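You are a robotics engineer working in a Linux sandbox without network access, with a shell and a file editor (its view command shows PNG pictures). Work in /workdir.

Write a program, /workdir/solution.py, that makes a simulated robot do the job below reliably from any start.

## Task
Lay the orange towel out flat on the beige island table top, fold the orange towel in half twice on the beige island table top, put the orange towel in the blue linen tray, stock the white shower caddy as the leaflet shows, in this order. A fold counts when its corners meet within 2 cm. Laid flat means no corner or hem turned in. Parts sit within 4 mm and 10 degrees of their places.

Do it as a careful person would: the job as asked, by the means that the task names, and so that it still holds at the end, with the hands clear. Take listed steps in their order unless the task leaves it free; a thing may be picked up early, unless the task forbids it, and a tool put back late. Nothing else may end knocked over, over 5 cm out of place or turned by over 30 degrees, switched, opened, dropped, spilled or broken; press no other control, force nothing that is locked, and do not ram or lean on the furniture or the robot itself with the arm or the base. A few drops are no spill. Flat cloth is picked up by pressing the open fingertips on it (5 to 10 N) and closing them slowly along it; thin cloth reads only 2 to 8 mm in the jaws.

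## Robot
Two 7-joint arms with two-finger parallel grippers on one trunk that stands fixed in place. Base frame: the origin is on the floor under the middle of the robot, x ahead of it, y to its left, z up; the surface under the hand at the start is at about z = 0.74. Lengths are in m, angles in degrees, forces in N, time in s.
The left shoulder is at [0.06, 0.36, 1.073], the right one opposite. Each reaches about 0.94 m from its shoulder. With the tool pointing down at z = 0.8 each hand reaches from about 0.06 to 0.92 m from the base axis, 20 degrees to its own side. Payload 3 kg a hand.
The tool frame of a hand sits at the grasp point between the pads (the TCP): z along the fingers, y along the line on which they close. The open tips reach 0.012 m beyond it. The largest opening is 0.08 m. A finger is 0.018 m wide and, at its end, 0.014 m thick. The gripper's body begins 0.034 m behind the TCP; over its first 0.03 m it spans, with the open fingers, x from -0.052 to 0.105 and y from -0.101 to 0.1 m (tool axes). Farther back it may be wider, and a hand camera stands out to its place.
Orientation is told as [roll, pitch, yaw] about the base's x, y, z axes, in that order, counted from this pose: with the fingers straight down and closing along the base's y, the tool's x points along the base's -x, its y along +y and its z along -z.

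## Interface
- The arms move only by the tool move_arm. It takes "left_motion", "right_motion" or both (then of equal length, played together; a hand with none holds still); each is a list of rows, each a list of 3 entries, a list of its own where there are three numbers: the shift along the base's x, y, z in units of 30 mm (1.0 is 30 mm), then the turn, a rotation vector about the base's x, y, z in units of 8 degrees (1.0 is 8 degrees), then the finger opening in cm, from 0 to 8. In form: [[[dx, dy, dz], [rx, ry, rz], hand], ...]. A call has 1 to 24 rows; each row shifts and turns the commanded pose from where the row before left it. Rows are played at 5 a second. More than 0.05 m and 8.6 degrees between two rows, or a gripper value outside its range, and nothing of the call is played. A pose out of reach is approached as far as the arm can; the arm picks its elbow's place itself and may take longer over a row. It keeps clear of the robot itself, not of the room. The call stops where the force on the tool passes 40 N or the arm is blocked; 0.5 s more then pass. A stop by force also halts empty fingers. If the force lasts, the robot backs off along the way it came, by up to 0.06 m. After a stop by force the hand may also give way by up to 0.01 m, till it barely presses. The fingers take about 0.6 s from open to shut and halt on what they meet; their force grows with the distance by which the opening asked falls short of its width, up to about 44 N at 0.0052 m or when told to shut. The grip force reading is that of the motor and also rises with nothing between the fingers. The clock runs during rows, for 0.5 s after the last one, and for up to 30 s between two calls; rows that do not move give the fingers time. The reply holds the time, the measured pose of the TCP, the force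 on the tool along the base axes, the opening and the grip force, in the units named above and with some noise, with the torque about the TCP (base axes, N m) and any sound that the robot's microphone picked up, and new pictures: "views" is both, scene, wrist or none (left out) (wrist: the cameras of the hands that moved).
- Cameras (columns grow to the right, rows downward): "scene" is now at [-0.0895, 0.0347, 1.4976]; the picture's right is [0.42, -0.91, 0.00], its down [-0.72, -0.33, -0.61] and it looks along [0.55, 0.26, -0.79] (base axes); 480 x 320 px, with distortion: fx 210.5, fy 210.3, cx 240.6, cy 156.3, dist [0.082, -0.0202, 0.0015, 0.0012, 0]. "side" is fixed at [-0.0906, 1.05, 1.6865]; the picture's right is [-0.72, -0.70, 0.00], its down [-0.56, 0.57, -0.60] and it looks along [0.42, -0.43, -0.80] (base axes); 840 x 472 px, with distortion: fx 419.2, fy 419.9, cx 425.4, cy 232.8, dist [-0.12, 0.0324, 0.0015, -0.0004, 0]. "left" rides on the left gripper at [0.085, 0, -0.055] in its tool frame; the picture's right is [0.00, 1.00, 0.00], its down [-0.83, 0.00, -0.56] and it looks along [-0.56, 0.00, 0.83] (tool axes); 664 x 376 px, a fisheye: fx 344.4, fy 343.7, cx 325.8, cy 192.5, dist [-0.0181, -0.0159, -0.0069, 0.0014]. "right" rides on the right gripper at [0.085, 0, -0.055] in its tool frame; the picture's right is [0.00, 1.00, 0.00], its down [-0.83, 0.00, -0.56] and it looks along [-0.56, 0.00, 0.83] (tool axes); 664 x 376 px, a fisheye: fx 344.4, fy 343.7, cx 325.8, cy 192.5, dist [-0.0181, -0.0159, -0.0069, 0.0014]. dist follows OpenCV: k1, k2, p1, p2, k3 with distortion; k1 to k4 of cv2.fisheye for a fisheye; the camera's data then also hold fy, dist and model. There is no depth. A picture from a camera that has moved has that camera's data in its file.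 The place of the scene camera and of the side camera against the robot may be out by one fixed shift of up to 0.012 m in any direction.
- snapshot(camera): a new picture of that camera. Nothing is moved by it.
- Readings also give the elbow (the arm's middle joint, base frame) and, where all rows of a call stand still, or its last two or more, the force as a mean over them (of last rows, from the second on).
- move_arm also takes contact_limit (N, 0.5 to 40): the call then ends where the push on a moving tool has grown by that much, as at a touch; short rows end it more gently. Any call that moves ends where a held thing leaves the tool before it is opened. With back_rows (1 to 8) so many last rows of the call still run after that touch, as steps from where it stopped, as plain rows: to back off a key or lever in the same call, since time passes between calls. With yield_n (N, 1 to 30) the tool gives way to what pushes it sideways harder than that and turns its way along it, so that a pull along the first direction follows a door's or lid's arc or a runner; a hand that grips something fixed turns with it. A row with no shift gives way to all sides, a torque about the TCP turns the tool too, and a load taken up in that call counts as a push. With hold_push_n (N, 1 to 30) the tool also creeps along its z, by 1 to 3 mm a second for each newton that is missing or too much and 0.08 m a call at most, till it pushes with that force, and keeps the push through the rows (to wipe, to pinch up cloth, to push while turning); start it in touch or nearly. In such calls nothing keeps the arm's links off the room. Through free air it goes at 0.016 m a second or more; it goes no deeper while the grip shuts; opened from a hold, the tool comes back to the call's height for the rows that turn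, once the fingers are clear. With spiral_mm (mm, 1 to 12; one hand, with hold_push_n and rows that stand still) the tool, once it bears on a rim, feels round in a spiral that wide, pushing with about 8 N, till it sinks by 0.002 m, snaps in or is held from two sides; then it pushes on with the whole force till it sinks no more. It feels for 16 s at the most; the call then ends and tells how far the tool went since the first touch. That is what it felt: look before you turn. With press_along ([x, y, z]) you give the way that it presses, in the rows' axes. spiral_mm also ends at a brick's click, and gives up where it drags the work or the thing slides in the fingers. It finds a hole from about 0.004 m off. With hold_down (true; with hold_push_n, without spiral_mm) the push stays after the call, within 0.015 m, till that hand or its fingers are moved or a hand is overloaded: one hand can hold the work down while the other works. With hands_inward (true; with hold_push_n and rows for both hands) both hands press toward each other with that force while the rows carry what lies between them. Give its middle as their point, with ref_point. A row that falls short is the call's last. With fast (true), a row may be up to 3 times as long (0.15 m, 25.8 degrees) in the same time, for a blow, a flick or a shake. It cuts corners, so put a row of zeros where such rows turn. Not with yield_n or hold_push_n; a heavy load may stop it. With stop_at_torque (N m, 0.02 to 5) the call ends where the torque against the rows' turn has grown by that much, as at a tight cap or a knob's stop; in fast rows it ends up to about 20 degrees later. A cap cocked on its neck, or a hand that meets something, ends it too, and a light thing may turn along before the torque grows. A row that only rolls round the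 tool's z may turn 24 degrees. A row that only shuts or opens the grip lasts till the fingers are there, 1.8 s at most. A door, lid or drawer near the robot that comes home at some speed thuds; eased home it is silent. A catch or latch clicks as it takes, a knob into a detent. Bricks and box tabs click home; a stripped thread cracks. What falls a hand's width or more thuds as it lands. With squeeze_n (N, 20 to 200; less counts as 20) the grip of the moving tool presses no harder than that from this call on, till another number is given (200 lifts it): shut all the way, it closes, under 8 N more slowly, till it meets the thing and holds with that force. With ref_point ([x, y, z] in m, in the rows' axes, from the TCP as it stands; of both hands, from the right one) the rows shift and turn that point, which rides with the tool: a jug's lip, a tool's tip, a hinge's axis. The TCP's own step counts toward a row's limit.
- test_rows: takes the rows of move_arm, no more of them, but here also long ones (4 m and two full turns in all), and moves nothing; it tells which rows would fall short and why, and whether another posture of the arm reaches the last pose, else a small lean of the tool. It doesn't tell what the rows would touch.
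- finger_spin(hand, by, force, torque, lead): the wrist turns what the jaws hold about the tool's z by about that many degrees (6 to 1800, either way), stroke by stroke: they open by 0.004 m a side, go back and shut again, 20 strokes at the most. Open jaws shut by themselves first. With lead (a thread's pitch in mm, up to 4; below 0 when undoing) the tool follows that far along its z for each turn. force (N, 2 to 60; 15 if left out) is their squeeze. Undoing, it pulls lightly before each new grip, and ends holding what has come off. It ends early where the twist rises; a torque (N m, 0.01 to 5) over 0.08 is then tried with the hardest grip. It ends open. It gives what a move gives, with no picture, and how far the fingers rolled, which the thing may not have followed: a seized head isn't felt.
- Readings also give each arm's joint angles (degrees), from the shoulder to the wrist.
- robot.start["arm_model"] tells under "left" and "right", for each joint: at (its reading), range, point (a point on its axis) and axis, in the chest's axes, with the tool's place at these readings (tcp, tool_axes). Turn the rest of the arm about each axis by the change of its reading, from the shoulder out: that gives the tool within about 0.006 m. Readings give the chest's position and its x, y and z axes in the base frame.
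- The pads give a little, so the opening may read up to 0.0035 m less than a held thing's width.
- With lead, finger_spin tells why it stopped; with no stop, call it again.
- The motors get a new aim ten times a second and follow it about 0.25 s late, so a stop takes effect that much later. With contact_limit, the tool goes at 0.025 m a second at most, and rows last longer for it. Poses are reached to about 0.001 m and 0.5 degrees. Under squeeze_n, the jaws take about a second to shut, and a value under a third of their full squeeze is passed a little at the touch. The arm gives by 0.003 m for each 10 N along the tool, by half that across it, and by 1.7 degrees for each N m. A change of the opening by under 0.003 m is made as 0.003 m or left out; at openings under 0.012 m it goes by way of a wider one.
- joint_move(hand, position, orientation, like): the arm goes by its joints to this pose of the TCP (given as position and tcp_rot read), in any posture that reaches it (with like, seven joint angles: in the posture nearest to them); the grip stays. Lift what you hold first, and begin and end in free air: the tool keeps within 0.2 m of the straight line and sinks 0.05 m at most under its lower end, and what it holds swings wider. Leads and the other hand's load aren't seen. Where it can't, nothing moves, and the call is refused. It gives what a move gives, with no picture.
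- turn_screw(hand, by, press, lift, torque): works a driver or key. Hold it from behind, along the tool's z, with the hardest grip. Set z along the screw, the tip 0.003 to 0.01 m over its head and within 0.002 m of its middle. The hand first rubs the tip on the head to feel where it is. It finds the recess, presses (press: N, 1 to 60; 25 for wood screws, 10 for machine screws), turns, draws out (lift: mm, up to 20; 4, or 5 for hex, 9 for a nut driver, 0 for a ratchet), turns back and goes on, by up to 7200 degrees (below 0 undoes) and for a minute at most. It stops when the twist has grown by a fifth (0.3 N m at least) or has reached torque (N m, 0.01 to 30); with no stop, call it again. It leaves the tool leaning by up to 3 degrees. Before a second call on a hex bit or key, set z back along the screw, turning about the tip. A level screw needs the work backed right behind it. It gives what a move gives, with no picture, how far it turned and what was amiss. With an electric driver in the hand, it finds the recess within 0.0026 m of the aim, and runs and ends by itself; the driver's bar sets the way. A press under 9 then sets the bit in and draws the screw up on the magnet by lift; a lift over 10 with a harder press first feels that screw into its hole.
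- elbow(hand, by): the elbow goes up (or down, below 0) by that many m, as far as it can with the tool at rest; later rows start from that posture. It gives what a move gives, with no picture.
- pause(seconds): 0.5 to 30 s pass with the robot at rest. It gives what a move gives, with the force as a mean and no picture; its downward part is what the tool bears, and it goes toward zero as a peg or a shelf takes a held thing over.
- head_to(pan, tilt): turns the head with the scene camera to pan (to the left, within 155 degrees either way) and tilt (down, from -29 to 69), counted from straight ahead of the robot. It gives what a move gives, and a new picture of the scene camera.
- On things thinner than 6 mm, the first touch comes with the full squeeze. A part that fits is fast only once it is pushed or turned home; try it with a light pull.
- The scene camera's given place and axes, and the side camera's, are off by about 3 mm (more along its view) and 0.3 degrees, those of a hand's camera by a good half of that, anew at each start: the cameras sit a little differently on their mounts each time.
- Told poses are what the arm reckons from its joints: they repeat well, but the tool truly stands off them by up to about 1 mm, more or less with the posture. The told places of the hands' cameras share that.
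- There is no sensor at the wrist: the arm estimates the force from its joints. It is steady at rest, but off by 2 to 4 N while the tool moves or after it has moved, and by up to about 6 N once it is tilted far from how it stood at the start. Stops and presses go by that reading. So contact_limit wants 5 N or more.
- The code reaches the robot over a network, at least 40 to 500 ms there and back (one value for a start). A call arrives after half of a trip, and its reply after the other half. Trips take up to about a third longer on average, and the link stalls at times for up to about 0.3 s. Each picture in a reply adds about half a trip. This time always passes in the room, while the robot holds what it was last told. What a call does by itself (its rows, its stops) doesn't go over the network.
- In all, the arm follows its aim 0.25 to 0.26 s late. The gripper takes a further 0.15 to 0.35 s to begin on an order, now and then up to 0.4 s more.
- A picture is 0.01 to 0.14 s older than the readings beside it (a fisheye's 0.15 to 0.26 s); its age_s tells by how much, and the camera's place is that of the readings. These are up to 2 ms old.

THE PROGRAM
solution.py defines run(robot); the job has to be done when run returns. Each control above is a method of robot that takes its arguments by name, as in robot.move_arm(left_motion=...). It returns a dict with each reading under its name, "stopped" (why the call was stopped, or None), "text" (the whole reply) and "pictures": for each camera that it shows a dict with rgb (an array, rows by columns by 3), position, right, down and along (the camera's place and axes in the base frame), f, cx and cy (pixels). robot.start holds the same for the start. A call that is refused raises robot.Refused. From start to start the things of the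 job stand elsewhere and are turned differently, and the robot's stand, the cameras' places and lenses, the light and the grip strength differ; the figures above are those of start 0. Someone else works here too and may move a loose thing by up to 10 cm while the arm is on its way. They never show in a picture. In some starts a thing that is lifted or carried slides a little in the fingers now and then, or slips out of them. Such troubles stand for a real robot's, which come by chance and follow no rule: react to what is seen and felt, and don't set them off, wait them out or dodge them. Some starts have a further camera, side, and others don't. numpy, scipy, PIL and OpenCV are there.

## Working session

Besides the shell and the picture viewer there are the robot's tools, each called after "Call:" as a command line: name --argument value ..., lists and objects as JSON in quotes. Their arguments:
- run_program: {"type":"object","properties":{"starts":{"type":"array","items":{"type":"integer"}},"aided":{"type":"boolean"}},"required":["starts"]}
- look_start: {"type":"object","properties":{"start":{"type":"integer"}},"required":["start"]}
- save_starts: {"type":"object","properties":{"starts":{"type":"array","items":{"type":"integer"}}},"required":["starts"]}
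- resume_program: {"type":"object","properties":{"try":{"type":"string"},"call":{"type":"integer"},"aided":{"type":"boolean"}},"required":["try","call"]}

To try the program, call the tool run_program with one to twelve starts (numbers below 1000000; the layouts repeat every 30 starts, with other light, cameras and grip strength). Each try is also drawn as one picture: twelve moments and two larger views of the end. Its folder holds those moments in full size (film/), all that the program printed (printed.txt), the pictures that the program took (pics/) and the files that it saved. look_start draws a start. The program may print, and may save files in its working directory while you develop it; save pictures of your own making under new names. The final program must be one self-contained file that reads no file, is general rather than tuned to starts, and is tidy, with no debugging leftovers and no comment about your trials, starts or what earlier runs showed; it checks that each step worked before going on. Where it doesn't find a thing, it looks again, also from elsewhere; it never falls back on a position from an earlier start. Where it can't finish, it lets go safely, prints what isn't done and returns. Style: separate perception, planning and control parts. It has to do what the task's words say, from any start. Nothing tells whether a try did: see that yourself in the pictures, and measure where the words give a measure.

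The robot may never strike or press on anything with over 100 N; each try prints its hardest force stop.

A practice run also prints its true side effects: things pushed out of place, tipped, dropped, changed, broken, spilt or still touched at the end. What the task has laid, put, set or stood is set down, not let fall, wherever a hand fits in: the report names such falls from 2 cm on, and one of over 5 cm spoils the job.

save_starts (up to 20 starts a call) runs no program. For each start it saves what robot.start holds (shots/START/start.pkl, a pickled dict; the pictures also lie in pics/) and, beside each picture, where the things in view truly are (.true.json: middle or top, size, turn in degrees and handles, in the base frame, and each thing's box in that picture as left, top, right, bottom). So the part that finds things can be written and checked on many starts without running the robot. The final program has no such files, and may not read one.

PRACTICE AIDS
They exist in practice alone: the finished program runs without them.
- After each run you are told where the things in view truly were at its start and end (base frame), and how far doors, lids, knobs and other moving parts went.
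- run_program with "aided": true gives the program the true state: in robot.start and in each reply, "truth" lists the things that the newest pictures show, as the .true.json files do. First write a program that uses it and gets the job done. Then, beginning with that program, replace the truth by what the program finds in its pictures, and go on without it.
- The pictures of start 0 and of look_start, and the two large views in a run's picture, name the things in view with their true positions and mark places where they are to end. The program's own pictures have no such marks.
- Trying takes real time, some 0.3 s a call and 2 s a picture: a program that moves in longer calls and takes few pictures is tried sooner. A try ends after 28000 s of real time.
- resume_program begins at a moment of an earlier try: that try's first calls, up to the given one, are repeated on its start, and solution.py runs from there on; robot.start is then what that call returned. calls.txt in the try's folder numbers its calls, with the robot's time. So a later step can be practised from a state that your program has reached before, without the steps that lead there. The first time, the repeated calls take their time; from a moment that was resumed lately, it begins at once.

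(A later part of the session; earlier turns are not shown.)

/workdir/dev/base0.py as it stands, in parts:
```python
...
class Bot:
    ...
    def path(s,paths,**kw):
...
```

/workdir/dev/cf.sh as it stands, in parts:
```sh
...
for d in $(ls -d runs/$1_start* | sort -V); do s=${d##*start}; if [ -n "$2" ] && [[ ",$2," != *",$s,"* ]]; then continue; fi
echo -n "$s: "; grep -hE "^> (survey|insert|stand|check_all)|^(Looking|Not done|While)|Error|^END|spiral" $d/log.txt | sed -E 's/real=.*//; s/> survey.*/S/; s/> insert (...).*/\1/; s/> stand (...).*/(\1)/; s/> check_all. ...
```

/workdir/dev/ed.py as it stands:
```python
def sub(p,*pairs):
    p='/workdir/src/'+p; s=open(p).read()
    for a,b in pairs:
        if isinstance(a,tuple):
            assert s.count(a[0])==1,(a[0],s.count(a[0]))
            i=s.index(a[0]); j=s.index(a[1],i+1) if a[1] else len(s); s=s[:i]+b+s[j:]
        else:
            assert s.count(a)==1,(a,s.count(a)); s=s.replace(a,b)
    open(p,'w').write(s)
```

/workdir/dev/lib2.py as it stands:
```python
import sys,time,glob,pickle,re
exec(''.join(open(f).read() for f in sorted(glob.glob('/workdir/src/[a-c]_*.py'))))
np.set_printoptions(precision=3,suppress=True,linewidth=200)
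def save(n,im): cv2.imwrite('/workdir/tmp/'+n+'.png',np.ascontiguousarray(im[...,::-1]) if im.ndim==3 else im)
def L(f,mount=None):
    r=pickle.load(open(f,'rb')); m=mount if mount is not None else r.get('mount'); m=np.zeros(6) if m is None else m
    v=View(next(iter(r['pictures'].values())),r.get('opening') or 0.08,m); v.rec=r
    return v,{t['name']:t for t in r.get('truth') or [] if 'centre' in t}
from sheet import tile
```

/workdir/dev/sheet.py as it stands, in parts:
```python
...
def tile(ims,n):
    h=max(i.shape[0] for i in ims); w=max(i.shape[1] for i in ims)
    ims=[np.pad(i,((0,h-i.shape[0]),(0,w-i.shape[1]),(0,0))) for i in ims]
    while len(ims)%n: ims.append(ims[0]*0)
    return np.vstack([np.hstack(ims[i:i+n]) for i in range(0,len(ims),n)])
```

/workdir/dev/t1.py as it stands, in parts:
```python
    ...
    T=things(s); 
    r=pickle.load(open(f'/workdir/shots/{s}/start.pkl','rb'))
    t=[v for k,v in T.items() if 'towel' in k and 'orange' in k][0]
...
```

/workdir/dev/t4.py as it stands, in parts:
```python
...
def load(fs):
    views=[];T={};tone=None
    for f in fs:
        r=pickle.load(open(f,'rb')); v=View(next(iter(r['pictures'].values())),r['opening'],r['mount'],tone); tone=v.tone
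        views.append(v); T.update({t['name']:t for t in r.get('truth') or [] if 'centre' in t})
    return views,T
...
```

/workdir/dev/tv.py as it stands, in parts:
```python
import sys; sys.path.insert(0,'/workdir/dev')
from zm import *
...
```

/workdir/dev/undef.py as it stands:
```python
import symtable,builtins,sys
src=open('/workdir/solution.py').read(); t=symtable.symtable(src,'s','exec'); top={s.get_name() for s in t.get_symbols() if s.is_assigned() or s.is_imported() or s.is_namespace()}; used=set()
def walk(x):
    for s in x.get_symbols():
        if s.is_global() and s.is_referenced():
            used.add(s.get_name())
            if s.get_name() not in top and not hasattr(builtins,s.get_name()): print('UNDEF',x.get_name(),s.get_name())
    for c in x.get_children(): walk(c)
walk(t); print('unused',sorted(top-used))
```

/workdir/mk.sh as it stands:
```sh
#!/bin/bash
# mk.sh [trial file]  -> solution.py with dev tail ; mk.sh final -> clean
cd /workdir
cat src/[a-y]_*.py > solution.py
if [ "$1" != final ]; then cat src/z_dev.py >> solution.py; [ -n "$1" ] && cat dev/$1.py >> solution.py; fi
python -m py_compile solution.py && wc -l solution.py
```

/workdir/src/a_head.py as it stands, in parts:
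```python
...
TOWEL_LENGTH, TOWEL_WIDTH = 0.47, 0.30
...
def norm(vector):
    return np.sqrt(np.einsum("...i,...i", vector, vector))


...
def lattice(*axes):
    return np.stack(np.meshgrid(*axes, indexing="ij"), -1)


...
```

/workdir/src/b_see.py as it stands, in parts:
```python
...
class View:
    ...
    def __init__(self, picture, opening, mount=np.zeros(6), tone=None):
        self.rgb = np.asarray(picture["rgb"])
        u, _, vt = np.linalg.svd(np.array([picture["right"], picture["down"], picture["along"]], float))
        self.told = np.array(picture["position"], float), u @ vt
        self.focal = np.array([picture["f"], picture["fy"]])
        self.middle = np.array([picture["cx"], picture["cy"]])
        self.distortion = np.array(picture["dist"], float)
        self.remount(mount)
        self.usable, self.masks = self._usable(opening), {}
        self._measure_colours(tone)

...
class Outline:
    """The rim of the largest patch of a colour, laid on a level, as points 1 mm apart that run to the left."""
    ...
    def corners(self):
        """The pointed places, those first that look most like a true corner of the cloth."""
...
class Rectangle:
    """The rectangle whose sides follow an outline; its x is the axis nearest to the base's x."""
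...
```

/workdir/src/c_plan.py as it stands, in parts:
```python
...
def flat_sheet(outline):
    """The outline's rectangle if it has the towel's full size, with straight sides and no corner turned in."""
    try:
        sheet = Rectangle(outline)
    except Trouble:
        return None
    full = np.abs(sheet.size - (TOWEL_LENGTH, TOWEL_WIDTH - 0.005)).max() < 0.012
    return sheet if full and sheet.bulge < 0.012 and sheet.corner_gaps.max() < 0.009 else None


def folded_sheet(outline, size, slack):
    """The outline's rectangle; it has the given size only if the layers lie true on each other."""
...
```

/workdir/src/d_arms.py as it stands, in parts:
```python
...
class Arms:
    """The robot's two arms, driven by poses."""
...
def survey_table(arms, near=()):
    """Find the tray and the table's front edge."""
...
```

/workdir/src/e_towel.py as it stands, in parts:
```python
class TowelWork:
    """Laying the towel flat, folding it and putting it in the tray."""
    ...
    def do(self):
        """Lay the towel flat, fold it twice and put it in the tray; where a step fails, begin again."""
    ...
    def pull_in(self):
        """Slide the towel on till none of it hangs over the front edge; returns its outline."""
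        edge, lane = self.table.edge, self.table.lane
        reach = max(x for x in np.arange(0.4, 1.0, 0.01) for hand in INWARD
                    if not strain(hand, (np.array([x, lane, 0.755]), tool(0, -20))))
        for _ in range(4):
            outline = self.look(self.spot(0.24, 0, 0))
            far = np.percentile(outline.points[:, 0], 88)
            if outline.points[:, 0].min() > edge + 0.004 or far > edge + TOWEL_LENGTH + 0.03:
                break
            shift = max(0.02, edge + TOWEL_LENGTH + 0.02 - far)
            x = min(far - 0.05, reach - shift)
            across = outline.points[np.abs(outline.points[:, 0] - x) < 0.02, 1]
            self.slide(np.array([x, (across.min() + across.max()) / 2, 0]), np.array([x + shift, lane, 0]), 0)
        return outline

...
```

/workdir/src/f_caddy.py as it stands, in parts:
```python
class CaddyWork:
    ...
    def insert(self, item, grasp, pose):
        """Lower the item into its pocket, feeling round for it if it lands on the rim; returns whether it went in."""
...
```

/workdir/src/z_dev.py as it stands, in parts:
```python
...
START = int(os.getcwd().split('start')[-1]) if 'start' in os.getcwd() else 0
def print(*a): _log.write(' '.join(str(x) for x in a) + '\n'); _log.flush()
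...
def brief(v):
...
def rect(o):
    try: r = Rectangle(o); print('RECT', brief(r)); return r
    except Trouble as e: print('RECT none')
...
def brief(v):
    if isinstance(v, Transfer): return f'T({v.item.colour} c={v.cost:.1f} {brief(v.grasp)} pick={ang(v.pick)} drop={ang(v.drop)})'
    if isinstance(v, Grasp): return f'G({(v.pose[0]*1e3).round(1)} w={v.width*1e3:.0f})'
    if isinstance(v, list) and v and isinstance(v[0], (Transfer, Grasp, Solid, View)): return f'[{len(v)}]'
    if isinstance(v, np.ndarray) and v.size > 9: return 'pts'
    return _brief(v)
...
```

View /workdir/tmp/a.png

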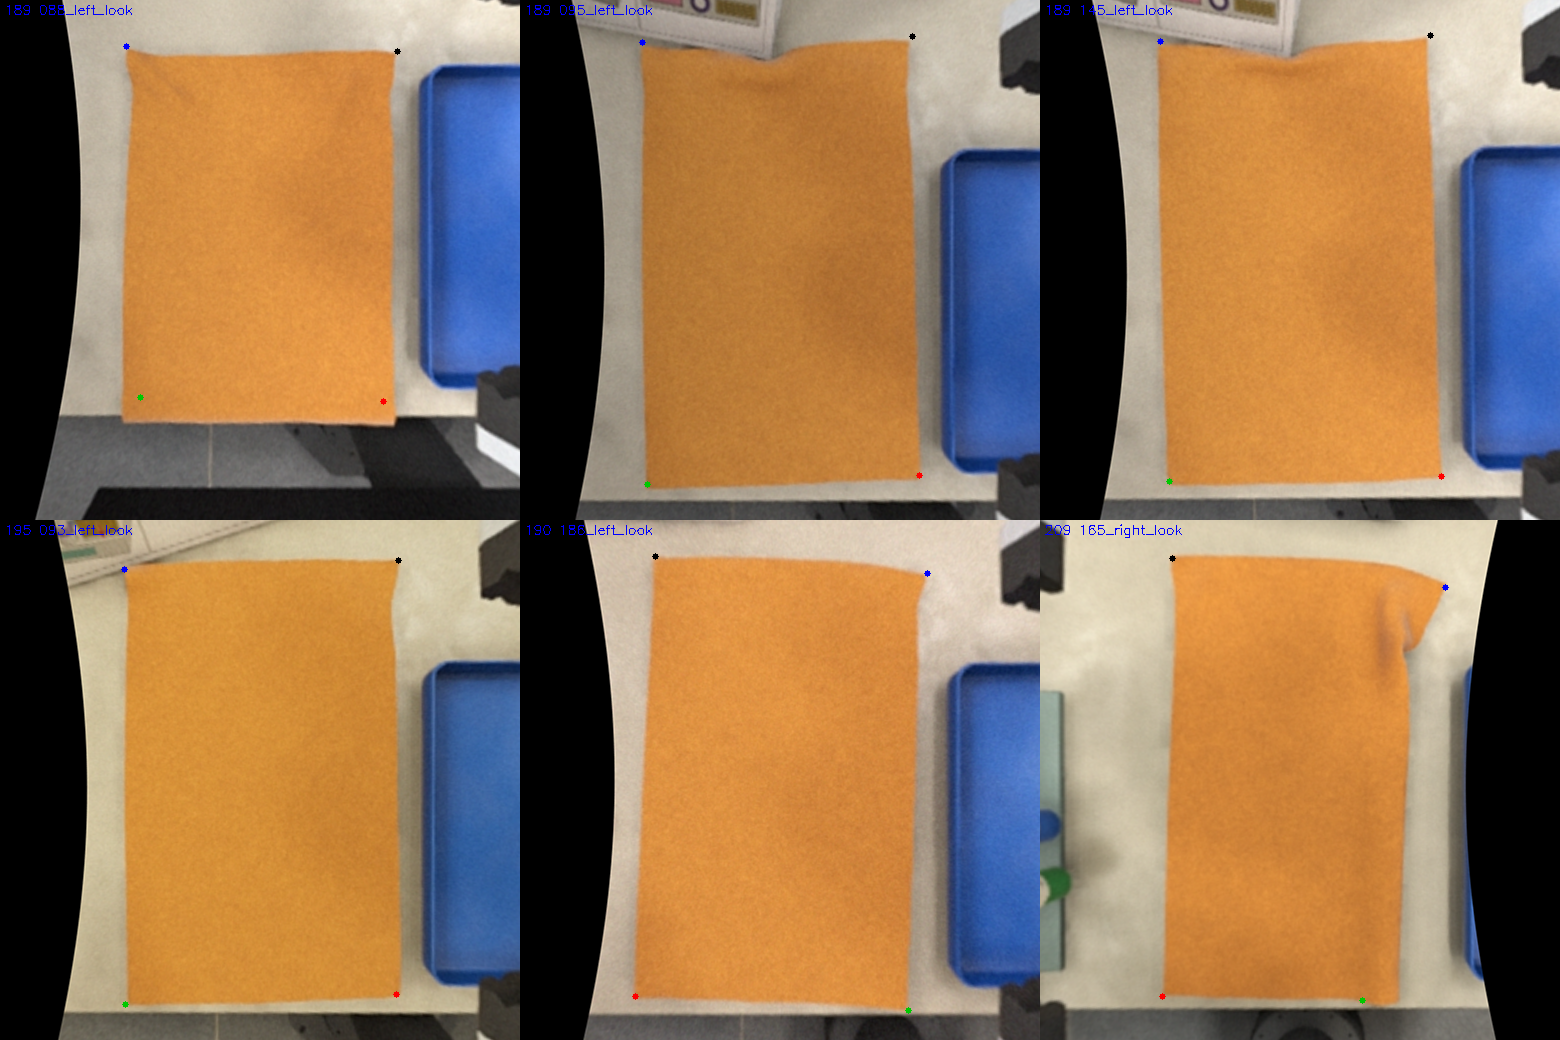

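```bash
cd /workdir; ls shots | head -40 | tr '\n' ' '; python - <<'E'
import json,glob,numpy as np
for s in sorted(int(x.split('/')[-1]) for x in glob.glob('/workdir/shots/*')):
    T={}
    for f in glob.glob(f'/workdir/shots/{s}/pics/*.true.json'):
        d=json.load(open(f)); d=d if isinstance(d,list) else d.get('things',d)
        for t in d: T[t['name']]=t
    lf=[t for n,t in T.items() if 'leaflet' in n]; tr=T.get('blue linen tray')
    if s==0: print(lf, tr)
    if lf and tr:
        l=lf[0]; off=np.array(tr['centre'][:2])-(0.49,0.015)
        print(s, np.round(np.array(l['centre'][:2])-off,3), l['size'], l['yaw'], np.round(off,3))
E
```

```text
0 1 10 11 12 13 14 15 16 17 18 19 2 20 21 22 23 24 25 26 27 28 29 3 4 5 6 7 8 9 [] {'name': 'blue linen tray', 'centre': [0.49, 0.015, 0.757], 'size': [0.22, 0.33, 0.035], 'yaw': -90.0, 'tilt': 0, 'foot_top_z': [0.74, 0.775], 'box': [-31, 19, 145, 267]}
```

```bash
cd /workdir; python - <<'E'
import json,glob,numpy as np
names=set()
for f in glob.glob(f'/workdir/shots/*/pics/*.true.json'):
    d=json.load(open(f)); d=d if isinstance(d,list) else d.get('things',d)
    for t in d: names.add(t['name'])
print(names)
E
grep -n -i "leaflet" runs/044_start189/printed.txt runs/044_start189/log.txt | head; python - <<'E'
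import pickle
r=pickle.load(open('/workdir/runs/044_start189/snap_095_left_look.pkl','rb'))
for t in r['truth']: print(t)
E
```

```text
{'white shower caddy', 'pink soap bar', 'blue shower gel bottle', 'purple deodorant bottle', 'green shampoo bottle', 'yellow nail brush', 'orange lotion bottle', 'beige island table top', 'shower stock board', 'orange towel', 'blue linen tray'}
{'name': 'orange towel', 'centre': [0.54, 0.299, 0.743], 'corners': [[0.297, 0.442, 0.743], [0.307, 0.148, 0.743], [0.78, 0.157, 0.746], [0.774, 0.447, 0.746]], 'top_z': 0.755, 'own_corners': [[0.307, 0.148, 0.743], [0.297, 0.442, 0.743], [0.774, 0.447, 0.746], [0.78, 0.157, 0.746]], 'lies_open': 0.97}
{'name': 'beige island table top', 'top': [0.674, 0.485, 0.74], 'size': [1.19, 0.778], 'yaw': -90.0}
{'name': 'blue linen tray', 'top': [0.49, 0.015, 0.744], 'size': [0.214, 0.324], 'yaw': -90.0}
{'name': 'green shampoo bottle', 'centre': [0.402, 0.56, 0.797], 'size': [0.035, 0.035, 0.095], 'yaw': -127.0, 'tilt': 0, 'foot_top_z': [0.75, 0.845]}
{'name': 'blue shower gel bottle', 'centre': [0.458, 0.748, 0.797], 'size': [0.035, 0.035, 0.095], 'yaw': -146.0, 'tilt': 0, 'foot_top_z': [0.75, 0.845]}
{'name': 'orange lotion bottle', 'centre': [0.524, 0.557, 0.797], 'size': [0.035, 0.035, 0.095], 'yaw': 98.0, 'tilt': 0, 'foot_top_z': [0.75, 0.845]}
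{'name': 'purple deodorant bottle', 'centre': [0.43, 0.685, 0.787], 'size': [0.03, 0.03, 0.075], 'yaw': 18.0, 'tilt': 0, 'foot_top_z': [0.75, 0.825]}
{'name': 'pink soap bar', 'centre': [0.367, 0.8, 0.773], 'size': [0.056, 0.022, 0.046], 'yaw': -93.0, 'tilt': 0, 'foot_top_z': [0.75, 0.796]}
{'name': 'yellow nail brush', 'centre': [0.379, 0.633, 0.773], 'size': [0.062, 0.02, 0.046], 'yaw': -162.0, 'tilt': 0, 'foot_top_z': [0.75, 0.796]}
{'name': 'blue linen tray', 'centre': [0.49, 0.015, 0.757], 'size': [0.22, 0.33, 0.035], 'yaw': -90.0, 'tilt': 0, 'foot_top_z': [0.74, 0.775]}
```

```bash
cd /workdir; cat > dev/lf.py <<'E'
import sys; sys.path.insert(0,'/workdir/dev')
from lib2 import *
import json
ims=[]
for s in range(30):
    st=pickle.load(open(f'/workdir/shots/{s}/start.pkl','rb')); p=st['pictures']['scene']
    T={}
    for f in glob.glob(f'/workdir/shots/{s}/pics/*.true.json'):
        d=json.load(open(f)); d=d if isinstance(d,list) else d.get('things',d)
        for t in d: T[t['name']]=t
    tb=T.get('beige island table top'); 
    off={2:(.05,0),5:(.05,0),17:(.05,0),4:(0,.05),13:(0,.05),8:(.05,-.05),18:(.05,-.05),20:(.05,-.05),24:(.05,-.05),10:(.1,-.05),23:(.1,-.05),21:(.05,-.1),7:(.15,-.35),22:(.15,-.35),26:(.15,-.35),27:(.15,-.35),29:(.15,-.35)}.get(s,(0,0))
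    xs=np.linspace(1.08,0.68,200); ys=np.linspace(0.75,0.15,300)
    P=lattice(xs+off[0],ys+off[1],[0.742])[:,:,0]
    R=np.array([p['right'],p['down'],p['along']]); loc=(P-p['position'])@R.T
    K=np.array([[p['f'],0,p['cx']],[0,p['fy'],p['cy']],[0,0,1]])
    uv=cv2.projectPoints(loc.reshape(-1,3),np.zeros(3),np.zeros(3),K,np.array(p['dist'],float))[0].reshape(200,300,2).astype(np.float32)
    im=cv2.remap(np.asarray(p['rgb']),uv[...,0],uv[...,1],cv2.INTER_CUBIC)
    px=lambda x,y:(int((0.75-y)/0.002),int((1.08-x)/0.002))
    cv2.rectangle(im,px(0.3,0.45),px(0.772,0.15),(255,0,0),1); cv2.putText(im,str(s),(4,14),0,0.5,(0,0,255),1); ims.append(im)
save('a',tile(ims,5))
E
python dev/lf.py
```

```text
(no output)
```

View /workdir/tmp/a.png

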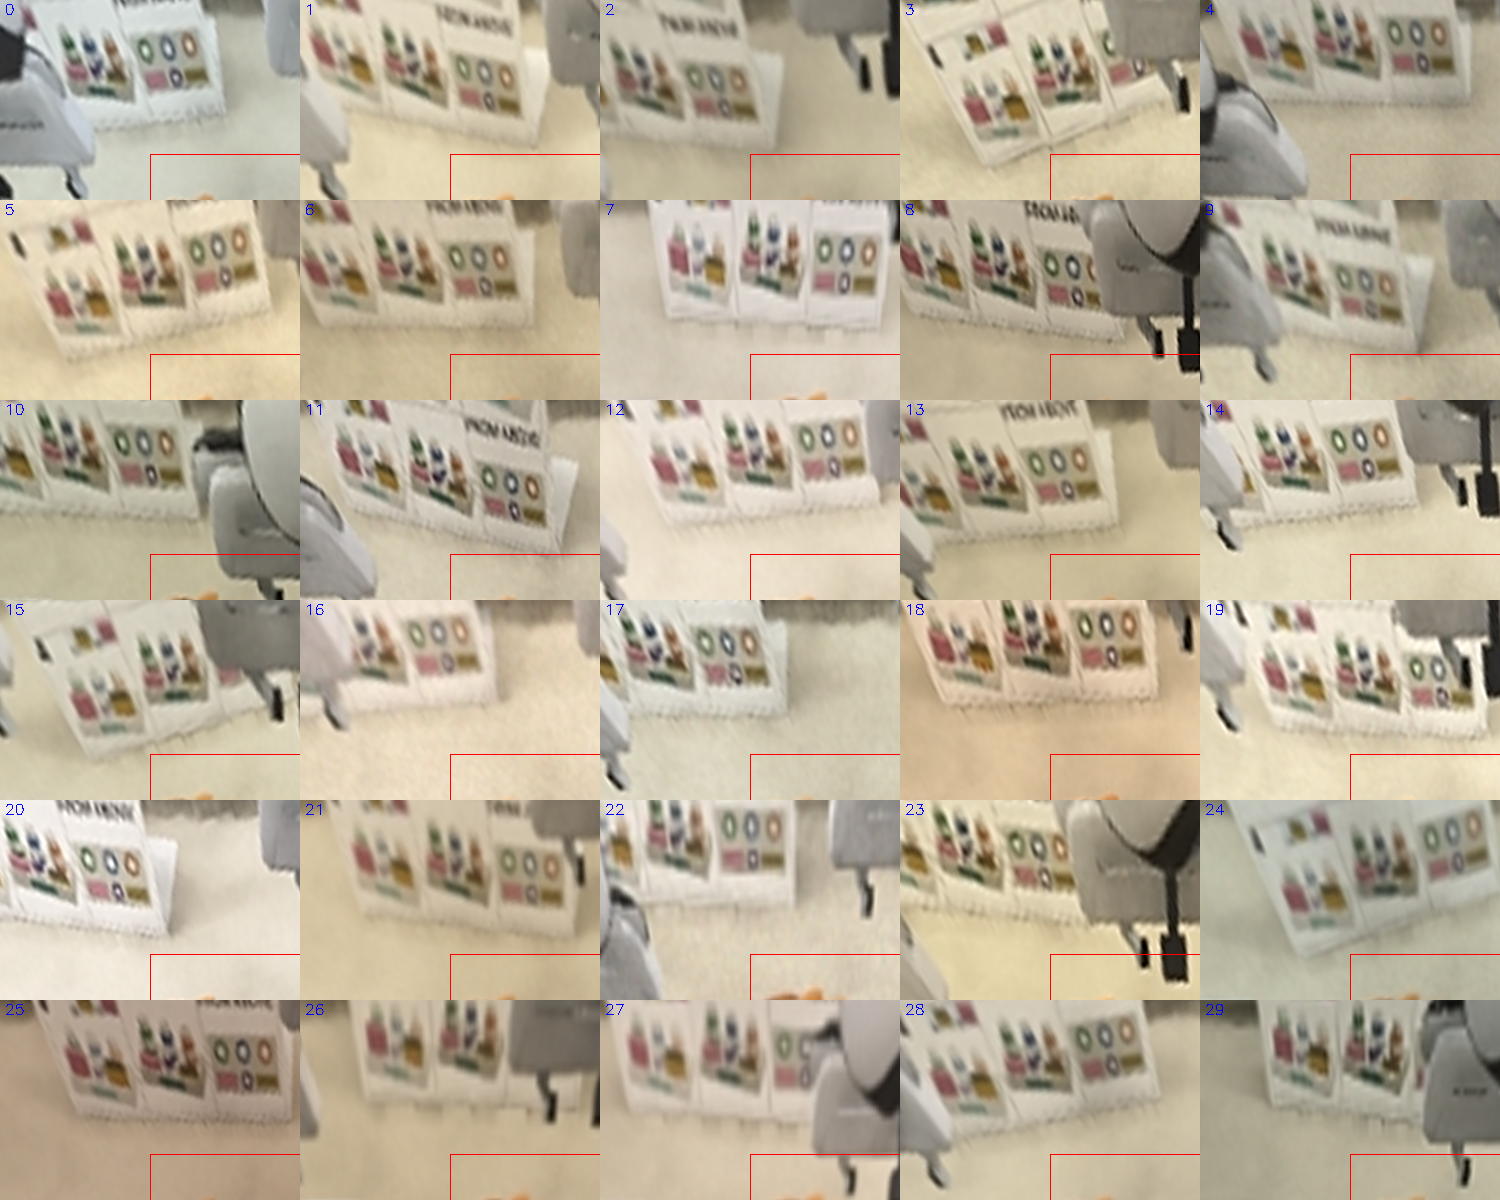

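```bash
cd /workdir; for r in runs/0[3-4]*_start*; do grep -q "lost what" $r/log.txt 2>/dev/null && echo "$r: $(grep -E '^! [a-z_]*: the .* lost what' $r/log.txt | awk '{print $2 $4}' | tr '\n' ' ')"; done; for s in 195 190 197; do echo == $s; grep -B5 -m2 -E "^! (take_corners|take_short_hem|lay_toward_robot|hang): the right hand lost" runs/044_start$s/log.txt | sed -E 's/ j=\[[^]]*\]//g' | cut -c1-330; done
```

```text
runs/031_start30: lay_toward_robot:right 
runs/031_start40: take_diagonal:left 
runs/031_start45: take_short_hem:left 
runs/031_start81: take_corners:left 
runs/032_start46: take_short_hem:right 
runs/032_start64: take_diagonal:right 
runs/033_start51: stretch:right hang:right draw_over_edge:right 
runs/034_start57: take_lowest_corner:left take_diagonal:left 
runs/034_start81: take_lowest_corner:left take_diagonal:left 
runs/041_start93: go_over:left set_down:left transfer:left go_over:left set_down:left transfer:left 
runs/042_start112: go_over:left set_down:left transfer:left 
runs/042_start121: go_over:left set_down:left transfer:left go_over:left set_down:left transfer:left go_over:left set_down:left transfer:left 
runs/042_start125: go_over:left set_down:left transfer:left 
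runs/042_start128: go_over:left set_down:left transfer:left 
runs/043_start123: go_over:left set_down:left transfer:left go_over:left set_down:left transfer:left 
runs/043_start152: go_over:left set_down:left transfer:left 
runs/044_start190: take_short_hem:right lay_toward_robot:right 
runs/044_start193: go_over:left set_down:left transfer:left 
runs/044_start195: take_corners:right 
runs/044_start197: hang:right draw_over_edge:right 
== 195
  114 t=202 m  l: [0.525, 0.4072, 0.8171] [0.2, -0.2, -138.2] F[-1.8, -0.3, 1.4] o=0.055 r: [0.5076, 0.1628, 0.8178] [-0.3, 0.0, 129.8] F[-0.1, -1.1, 1.2] o=0.055 
  115 t=203 m  l: [0.5244, 0.4052, 0.7836] [-0.3, 0.0, -138.2] F[0.0, 2.3, -0.5] o=0.055 r: [0.507, 0.1614, 0.7828] [0.2, -0.1, 130.3] F[1.5, 0.4, 1.9] o=0.055 
  116 t=205 m {'contact_limit': 12} l: [0.525, 0.4073, 0.7581] [0.1, 0.2, -138.1] F[-1.5, 0.8, -0.2] o=0.055 r: [0.5083, 0.1621, 0.7575] [0.0, 0.3, 130.1] F[1.3, -0.6, 1.4] o=0.055 
  117 t=211 m {'hold_push_n': 8} l: [0.5256, 0.4063, 0.7556] [0.5, 0.3, -138.3] F[-2.2, -3.1, 8.1] o=0.0054 r: [0.509, 0.1646, 0.7555] [-0.7, 0.3, 130.3] F[0.3, 2.1, 7.4] o=0.0066 
  118 t=213 m  l: [0.5179, 0.4074, 0.8233] [0.0, 0.0, -137.7] F[-0.7, 0.1, 1.0] o=0.0054 r: [0.5031, 0.1648, 0.8206] [0.0, 0.3, 130.4] F[0.9, 0.9, 2.1] o=0.0 stopped in row 3 (right hand): the held thing left the tool; the commanded pose is now the
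! take_corners: the right hand lost what it held
== 190
< take_lowest_corner 0.5326
  119 t=223 m  l: [0.5431, 0.504, 1.1325] [-0.1, -0.1, -90.1] F[1.2, -0.2, 0.2] o=0.0032 r: [0.6006, 0.2702, 0.8768] [-0.1, 25.1, -169.5] F[-0.1, 0.8, -1.3] o=0.0032 
< take_diagonal 0.5326
> take_short_hem 0.5326 real=784
  120 t=224 m  l: [0.5922, 0.4763, 1.1503] [-0.1, -0.1, -90.1] F[-1.5, 0.5, -1.1] o=0.0032 r: [0.6297, 0.1775, 0.9302] [-9.5, 13.3, 154.4] F[0.9, -0.7, 0.0] o=0.0 stopped in row 5 (right hand): the held thing left the tool; the commanded pose is now the
! take_short_hem: the right hand lost what it held
--
> stretch {left: P([0.5632, 0.4113, 1.27] z=[0.0, 0.0, -1.0] x=120.0), right: P([0.5632, 0.0913, 1.27] z=[0.05, 0.05, -1.0] x=-120.0)} real=1341
  194 t=383 m {'contact_limit': 5} l: [0.5629, 0.3842, 1.2701] [0.0, 0.0, -60.0] F[1.7, -5.0, -0.7] o=0.0043 r: [0.5625, 0.1167, 1.2695] [-2.1, -7.3, 60.3] F[1.1, 2.2, -2.7] o=0.0025 stopped in row 2 (left hand): the force on the tool changed by as much as was asked; the c
< stretch 0.2675
< hang 0.2615
  195 t=385 m  l: [0.6628, 0.3852, 1.2534] [5.0, -2.7, -59.9] F[0.8, 1.0, -1.0] o=0.0043 r: [0.6626, 0.1172, 1.2538] [-12.2, -24.2, 62.8] F[-0.8, 0.1, -0.5] o=0.0 stopped in row 3 (right hand): the held thing left the tool; the commanded pose is now the
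! lay_toward_robot: the right hand lost what it held
== 197
  112 t=200 m {'hold_push_n': 8} l: [0.5846, 0.2261, 0.7562] [0.5, -0.1, -163.7] F[0.1, -0.4, 7.1] o=0.0072 
  113 t=205 m  l: [0.5324, 0.3052, 1.0973] [-0.2, -0.1, -119.6] F[-0.7, -1.0, -0.1] o=0.0068 r: [0.5336, 0.1138, 1.1006] [-0.3, 0.0, 119.8] F[0.7, -0.7, -0.6] o=0.0034 
> draw_over_edge [45, 0] real=589
> hang [45, 0] real=589
  114 t=206 m  l: [0.5148, 0.3814, 1.245] [-0.1, -0.1, -132.8] F[-0.8, 0.7, -1.7] o=0.0068 r: [0.5154, 0.1917, 1.2454] [-8.2, -8.6, 95.1] F[0.0, -1.1, 0.0] o=0.0 stopped in row 5 (right hand): the held thing left the tool; the commanded pose is now the
! hang: the right hand lost what it held
```

```bash
cd /workdir; cat > dev/t11.py <<'E'
import sys; sys.path.insert(0,'/workdir/dev')
from zm import *
rows=[]
for f in sorted(glob.glob('/workdir/runs/0[2-9]*_start*/snap_*_look.pkl')):
    if '_c_' in f: continue
    try: r=pickle.load(open(f,'rb'))
    except Exception: continue
    t=[t for t in r.get('truth') or [] if t['name']=='orange towel']
    if not t or t[0].get('lies_open',0)<0.85: continue
    t=t[0]; c=np.array(t['own_corners'])
    if c[:,2].min()<0.738: continue
    v,T=L(f); o=Outline(v,'orange',0.744)
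    try: R=Rectangle(o)
    except Trouble: continue
    cs=o.corners(); near=[min(cs,key=lambda k:norm((k.tip-q)[:2])) for q in R.corners] if cs else []
    tips=np.array([k.tip for k in near]); sides=norm(tips-np.roll(tips,1,0))
    err=max(min(norm((tips-q)[:,:2])) for q in c)
    rows.append((f,t['lies_open'],t['top_z']))
    print(f.split('runs/')[1].replace('_start','_').replace('/snap_',':')[:11], t['lies_open'], t['top_z'], f'err={err*1e3:.0f}', 'OK' if flat_sheet(o) else '--', f'area={o.area/0.141:.3f} size={(R.size*1e3).round()} gap={R.corner_gaps.max()*1e3:.0f} bulge={R.bulge*1e3:.0f} flaws={[round(k.flaw) for k in near]} sides={(sides*1e3).round()} hid={o.hidden.sum()}')
E
python dev/t11.py | sort -k2,2 -k4,4
```

```text
030_76:053_ 0.86 0.772 err=3 -- area=0.846 size=[443. 274.] gap=35 bulge=34 flaws=[14, 58, 17, 11] sides=[283. 421. 258. 466.] hid=0
030_72:053_ 0.86 0.772 err=8 -- area=0.850 size=[448. 273.] gap=34 bulge=33 flaws=[22, 44, 20, 5] sides=[276. 437. 245. 473.] hid=0
044_209:165 0.87 0.772 err=36 -- area=0.862 size=[474. 255.] gap=8 bulge=27 flaws=[16, 10, 12, 8] sides=[249. 453. 291. 470.] hid=0
044_201:096 0.89 0.787 err=7 -- area=0.867 size=[443. 276.] gap=28 bulge=27 flaws=[15, 82, 3, 1] sides=[287. 377. 290. 474.] hid=0
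031_69:106_ 0.9 0.761 err=43 -- area=0.903 size=[435. 293.] gap=7 bulge=7 flaws=[10, 18, 10, 6] sides=[289. 432. 293. 430.] hid=0
030_30:046_ 0.92 0.769 err=7 -- area=0.898 size=[449. 285.] gap=19 bulge=20 flaws=[27, 4, 107, 10] sides=[293. 427. 276. 471.] hid=0
030_69:053_ 0.93 0.76 err=15 -- area=0.917 size=[471. 273.] gap=5 bulge=13 flaws=[4, 14, 24, 4] sides=[269. 471. 285. 466.] hid=0
034_81:097_ 0.97 0.762 err=17 -- area=0.933 size=[460. 289.] gap=28 bulge=20 flaws=[5, 72, 13, 29] sides=[281. 445. 272. 455.] hid=0
044_189:095 0.97 0.755 err=9 -- area=0.965 size=[470. 292.] gap=5 bulge=16 flaws=[4, 6, 18, 7] sides=[290. 468. 282. 474.] hid=0
044_195:182 0.98 0.762 err=37 -- area=0.967 size=[474. 292.] gap=31 bulge=23 flaws=[10, 53, 18, 7] sides=[287. 426. 294. 473.] hid=0
044_203:134 0.98 0.749 err=5 OK area=0.976 size=[474. 292.] gap=8 bulge=8 flaws=[6, 23, 13, 1] sides=[290. 467. 288. 471.] hid=0
030_30:053_ 0.98 0.766 err=6 OK area=0.971 size=[472. 293.] gap=8 bulge=11 flaws=[6, 5, 101, 5] sides=[288. 474. 282. 472.] hid=0
034_81:081_ 0.99 0.765 err=19 -- area=0.952 size=[470. 291.] gap=36 bulge=25 flaws=[5, 81, 11, 1] sides=[289. 438. 267. 466.] hid=0
033_46:066_ 0.99 0.749 err=3 OK area=0.980 size=[475. 292.] gap=7 bulge=5 flaws=[2, 15, 6, 2] sides=[289. 472. 284. 469.] hid=0
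044_195:093 0.99 0.755 err=5 -- area=0.978 size=[475. 293.] gap=9 bulge=7 flaws=[8, 27, 9, 1] sides=[288. 466. 291. 465.] hid=0
034_82:183_ 0.99 0.755 err=6 OK area=0.950 size=[467. 289.] gap=6 bulge=7 flaws=[2, 8, 7, 13] sides=[284. 457. 287. 465.] hid=0
034_72:060_ 0.99 0.75 err=7 OK area=0.990 size=[477. 295.] gap=8 bulge=7 flaws=[5, 8, 17, 1] sides=[293. 468. 289. 472.] hid=0
034_57:096_ 1.0 0.75 err=10 OK area=0.970 size=[472. 292.] gap=6 bulge=5 flaws=[10, 16, 17, 3] sides=[288. 463. 288. 466.] hid=0
044_189:197 1.0 0.753 err=10 -- area=0.973 size=[470. 293.] gap=3 bulge=13 flaws=[5, 11, 16, 7] sides=[292. 469. 285. 474.] hid=0
031_48:106_ 1.0 0.75 err=12 OK area=0.972 size=[472. 291.] gap=4 bulge=4 flaws=[3, 16, 20, 3] sides=[289. 469. 286. 467.] hid=0
033_40:066_ 1.0 0.75 err=4 OK area=0.971 size=[474. 290.] gap=4 bulge=4 flaws=[11, 11, 17, 2] sides=[286. 467. 292. 473.] hid=0
034_75:060_ 1.0 0.754 err=4 OK area=0.993 size=[478. 295.] gap=8 bulge=7 flaws=[5, 7, 9, 12] sides=[293. 468. 293. 468.] hid=0
034_76:060_ 1.0 0.749 err=4 OK area=0.988 size=[477. 294.] gap=7 bulge=5 flaws=[13, 8, 16, 2] sides=[289. 466. 286. 472.] hid=0
044_200:095 1.0 0.748 err=4 OK area=0.976 size=[474. 293.] gap=9 bulge=8 flaws=[5, 27, 13, 4] sides=[288. 466. 285. 470.] hid=0
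044_201:154 1.0 0.748 err=4 OK area=0.987 size=[477. 292.] gap=6 bulge=5 flaws=[2, 7, 20, 2] sides=[290. 470. 290. 475.] hid=0
033_42:106_ 1.0 0.75 err=5 OK area=0.986 size=[476. 293.] gap=4 bulge=6 flaws=[4, 18, 26, 9] sides=[290. 472. 288. 473.] hid=0
033_48:062_ 1.0 0.748 err=5 OK area=0.985 size=[476. 293.] gap=5 bulge=4 flaws=[8, 6, 14, 6] sides=[289. 470. 290. 469.] hid=0
034_34:060_ 1.0 0.748 err=5 OK area=0.979 size=[475. 291.] gap=5 bulge=4 flaws=[4, 11, 12, 2] sides=[289. 470. 288. 470.] hid=0
034_70:123_ 1.0 0.747 err=5 OK area=0.978 size=[474. 292.] gap=7 bulge=5 flaws=[7, 14, 10, 3] sides=[289. 467. 287. 473.] hid=0
044_184:093 1.0 0.754 err=5 OK area=0.984 size=[475. 292.] gap=4 bulge=4 flaws=[4, 18, 10, 9] sides=[287. 471. 291. 474.] hid=0
044_190:186 1.0 0.753 err=5 -- area=0.978 size=[476. 291.] gap=10 bulge=8 flaws=[13, 15, 6, 12] sides=[290. 466. 289. 471.] hid=0
044_193:148 1.0 0.75 err=5 OK area=0.976 size=[474. 292.] gap=9 bulge=7 flaws=[1, 16, 11, 4] sides=[291. 466. 287. 470.] hid=0
044_197:180 1.0 0.75 err=5 OK area=0.980 size=[476. 292.] gap=7 bulge=7 flaws=[3, 14, 17, 12] sides=[292. 468. 287. 474.] hid=0
044_199:132 1.0 0.748 err=5 OK area=0.983 size=[475. 294.] gap=6 bulge=6 flaws=[8, 25, 17, 2] sides=[290. 471. 283. 472.] hid=0
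030_40:057_ 1.0 0.751 err=6 OK area=0.983 size=[476. 292.] gap=5 bulge=4 flaws=[13, 12, 14, 3] sides=[288. 466. 291. 470.] hid=0
033_45:062_ 1.0 0.749 err=6 OK area=0.997 size=[478. 295.] gap=6 bulge=5 flaws=[3, 10, 18, 3] sides=[291. 476. 289. 473.] hid=0
033_64:120_ 1.0 0.75 err=6 OK area=0.987 size=[476. 293.] gap=4 bulge=4 flaws=[13, 13, 14, 8] sides=[287. 469. 292. 475.] hid=0
034_60:077_ 1.0 0.759 err=7 -- area=0.981 size=[474. 296.] gap=14 bulge=17 flaws=[7, 37, 8, 9] sides=[289. 460. 286. 470.] hid=0
044_189:145 1.0 0.754 err=7 -- area=0.972 size=[471. 293.] gap=5 bulge=15 flaws=[5, 22, 6, 7] sides=[291. 469. 285. 470.] hid=0
034_78:091_ 1.0 0.748 err=8 OK area=0.978 size=[474. 293.] gap=9 bulge=8 flaws=[6, 21, 13, 13] sides=[291. 466. 280. 470.] hid=0
044_180:093 1.0 0.751 err=8 OK area=0.980 size=[475. 293.] gap=6 bulge=5 flaws=[5, 12, 19, 4] sides=[289. 464. 289. 474.] hid=0
033_69:062_ 1.0 0.749 err=9 OK area=0.987 size=[475. 294.] gap=5 bulge=8 flaws=[8, 8, 16, 13] sides=[292. 471. 288. 473.] hid=0
034_57:103_ 1.0 0.75 err=9 OK area=0.964 size=[468. 291.] gap=5 bulge=5 flaws=[5, 14, 6, 8] sides=[287. 461. 288. 466.] hid=0
034_66:126_ 1.0 0.746 err=9 OK area=0.969 size=[472. 291.] gap=6 bulge=7 flaws=[6, 15, 3, 2] sides=[288. 465. 285. 466.] hid=0
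034_81:057_ 1.0 0.75 err=9 -- area=0.954 size=[469. 289.] gap=12 bulge=10 flaws=[1, 23, 10, 6] sides=[287. 459. 278. 467.] hid=0
```

```bash
cd /workdir/dev; cat > /tmp/e1.py <<'E'
import sys; sys.path.insert(0,'/workdir/dev')
from ed import sub
sub('c_plan.py',
('''    full = np.abs(sheet.size - (TOWEL_LENGTH, TOWEL_WIDTH - 0.005)).max() < 0.012
    return sheet if full and sheet.bulge < 0.012 and sheet.corner_gaps.max() < 0.009 else None
''','''    full = np.abs(sheet.size - (TOWEL_LENGTH, TOWEL_WIDTH - 0.005)).max() < 0.012
    tips = [corner.tip for corner in outline.corners() if corner.flaw < 33]
    pointed = all(any(norm(tip - place) < 0.016 for tip in tips) for place in sheet.corners)
    return sheet if full and pointed and sheet.bulge < 0.017 else None
'''))
sub('e_towel.py',
('''.min() > edge + 0.004 or far > edge + TOWEL_LENGTH + 0.03:''','''.min() > edge or far > edge + TOWEL_LENGTH + 0.03:'''),
('''max(0.02, edge + TOWEL_LENGTH + 0.02 - far)''','''max(0.012, edge + TOWEL_LENGTH + 0.012 - far)'''))
E
python /tmp/e1.py; cd ..; python dev/t11.py | sort -k2,2 -k4,4 | awk '{print $1,$2,$3,$5}' | grep -E -- "--|^[0-9_:]* 0\." | tr '\n' ';'; cat dev/folds2.py; python dev/undef.py
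```

```text
030_76:053_ 0.86 0.772 --;030_72:053_ 0.86 0.772 --;044_209:165 0.87 0.772 --;044_201:096 0.89 0.787 --;031_69:106_ 0.9 0.761 --;030_30:046_ 0.92 0.769 --;030_69:053_ 0.93 0.76 --;034_81:097_ 0.97 0.762 --;044_189:095 0.97 0.755 OK;044_195:182 0.98 0.762 --;044_203:134 0.98 0.749 OK;030_30:053_ 0.98 0.766 --;034_81:081_ 0.99 0.765 --;033_46:066_ 0.99 0.749 OK;044_195:093 0.99 0.755 OK;034_82:183_ 0.99 0.755 OK;034_72:060_ 0.99 0.75 OK;034_60:077_ 1.0 0.759 --;import sys,glob,re,pickle,numpy as np
np.set_printoptions(precision=0,suppress=True,linewidth=200)
for d in sorted(glob.glob(f'/workdir/runs/{sys.argv[1]}_*'),key=lambda d:int(d.split('start')[1])):
    L=open(d+'/log.txt').read().split('\n'); cur=None; tr=None; pin=''
    for l in L:
        m=re.match(r'> (fold|turn_quarter|put_in_tray)',l)
        if m: cur=m.group(1)[:4]+('2' if 'layers=2' in l else ''); pin=''
        if 'hold_push_n' in l: pin+=' '+re.search(r"hold_push_n': (\d+)",l)[1]+':'+'/'.join(re.findall(r'o=0\.(\d+)',l))
        m=re.search(r'snap \w+ \w+ (\[\[.*\]\]) ([\d.]+) ([\d.]+)',l)
        if m: tr=np.array(eval(m.group(1)))*1000; top=m.group(3)
        if re.match(r'[<!] measure',l) and cur in('fold2','put_'):
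            t=tr[np.argsort(tr[:,2])]; c=t[1:3].mean(0)
            print(d.split('/')[-1],cur,'dx',t[:,0]-c[0],'dy',t[:,1]-c[1],'z',t[:,2]-740,'order',np.argsort(tr[:,2]),top,pin)
unused ['START', 'rect', 'run', 'trial']
```

```bash
cd /workdir; cat > dev/x5.py <<'E'
_look = TowelWork.look
def look(self, *a, **k):
    o = _look(self, *a, **k); rect(o); print('CORNERS', [(c.tip[:2].round(3).tolist(), round(c.inward), round(c.flaw)) for c in o.corners()]); return o
TowelWork.look = look
_td = TowelWork.take_diagonal
def td(self, *a, **k):
    if SPY[0].last['time'] > 260: raise RuntimeError('enough')
    return _td(self, *a, **k)
TowelWork.take_diagonal = td
def trial(robot):
    if START in (214, 219, 222, 226, 231, 239): TowelWork.RIDGE, TowelWork.SMOOTH = 0.066, 14
    arms = Arms(robot); table = survey_table(arms); print(brief(table))
    TowelWork(arms, table).do()
E
./mk.sh x5
```

```text
2142 solution.py
```

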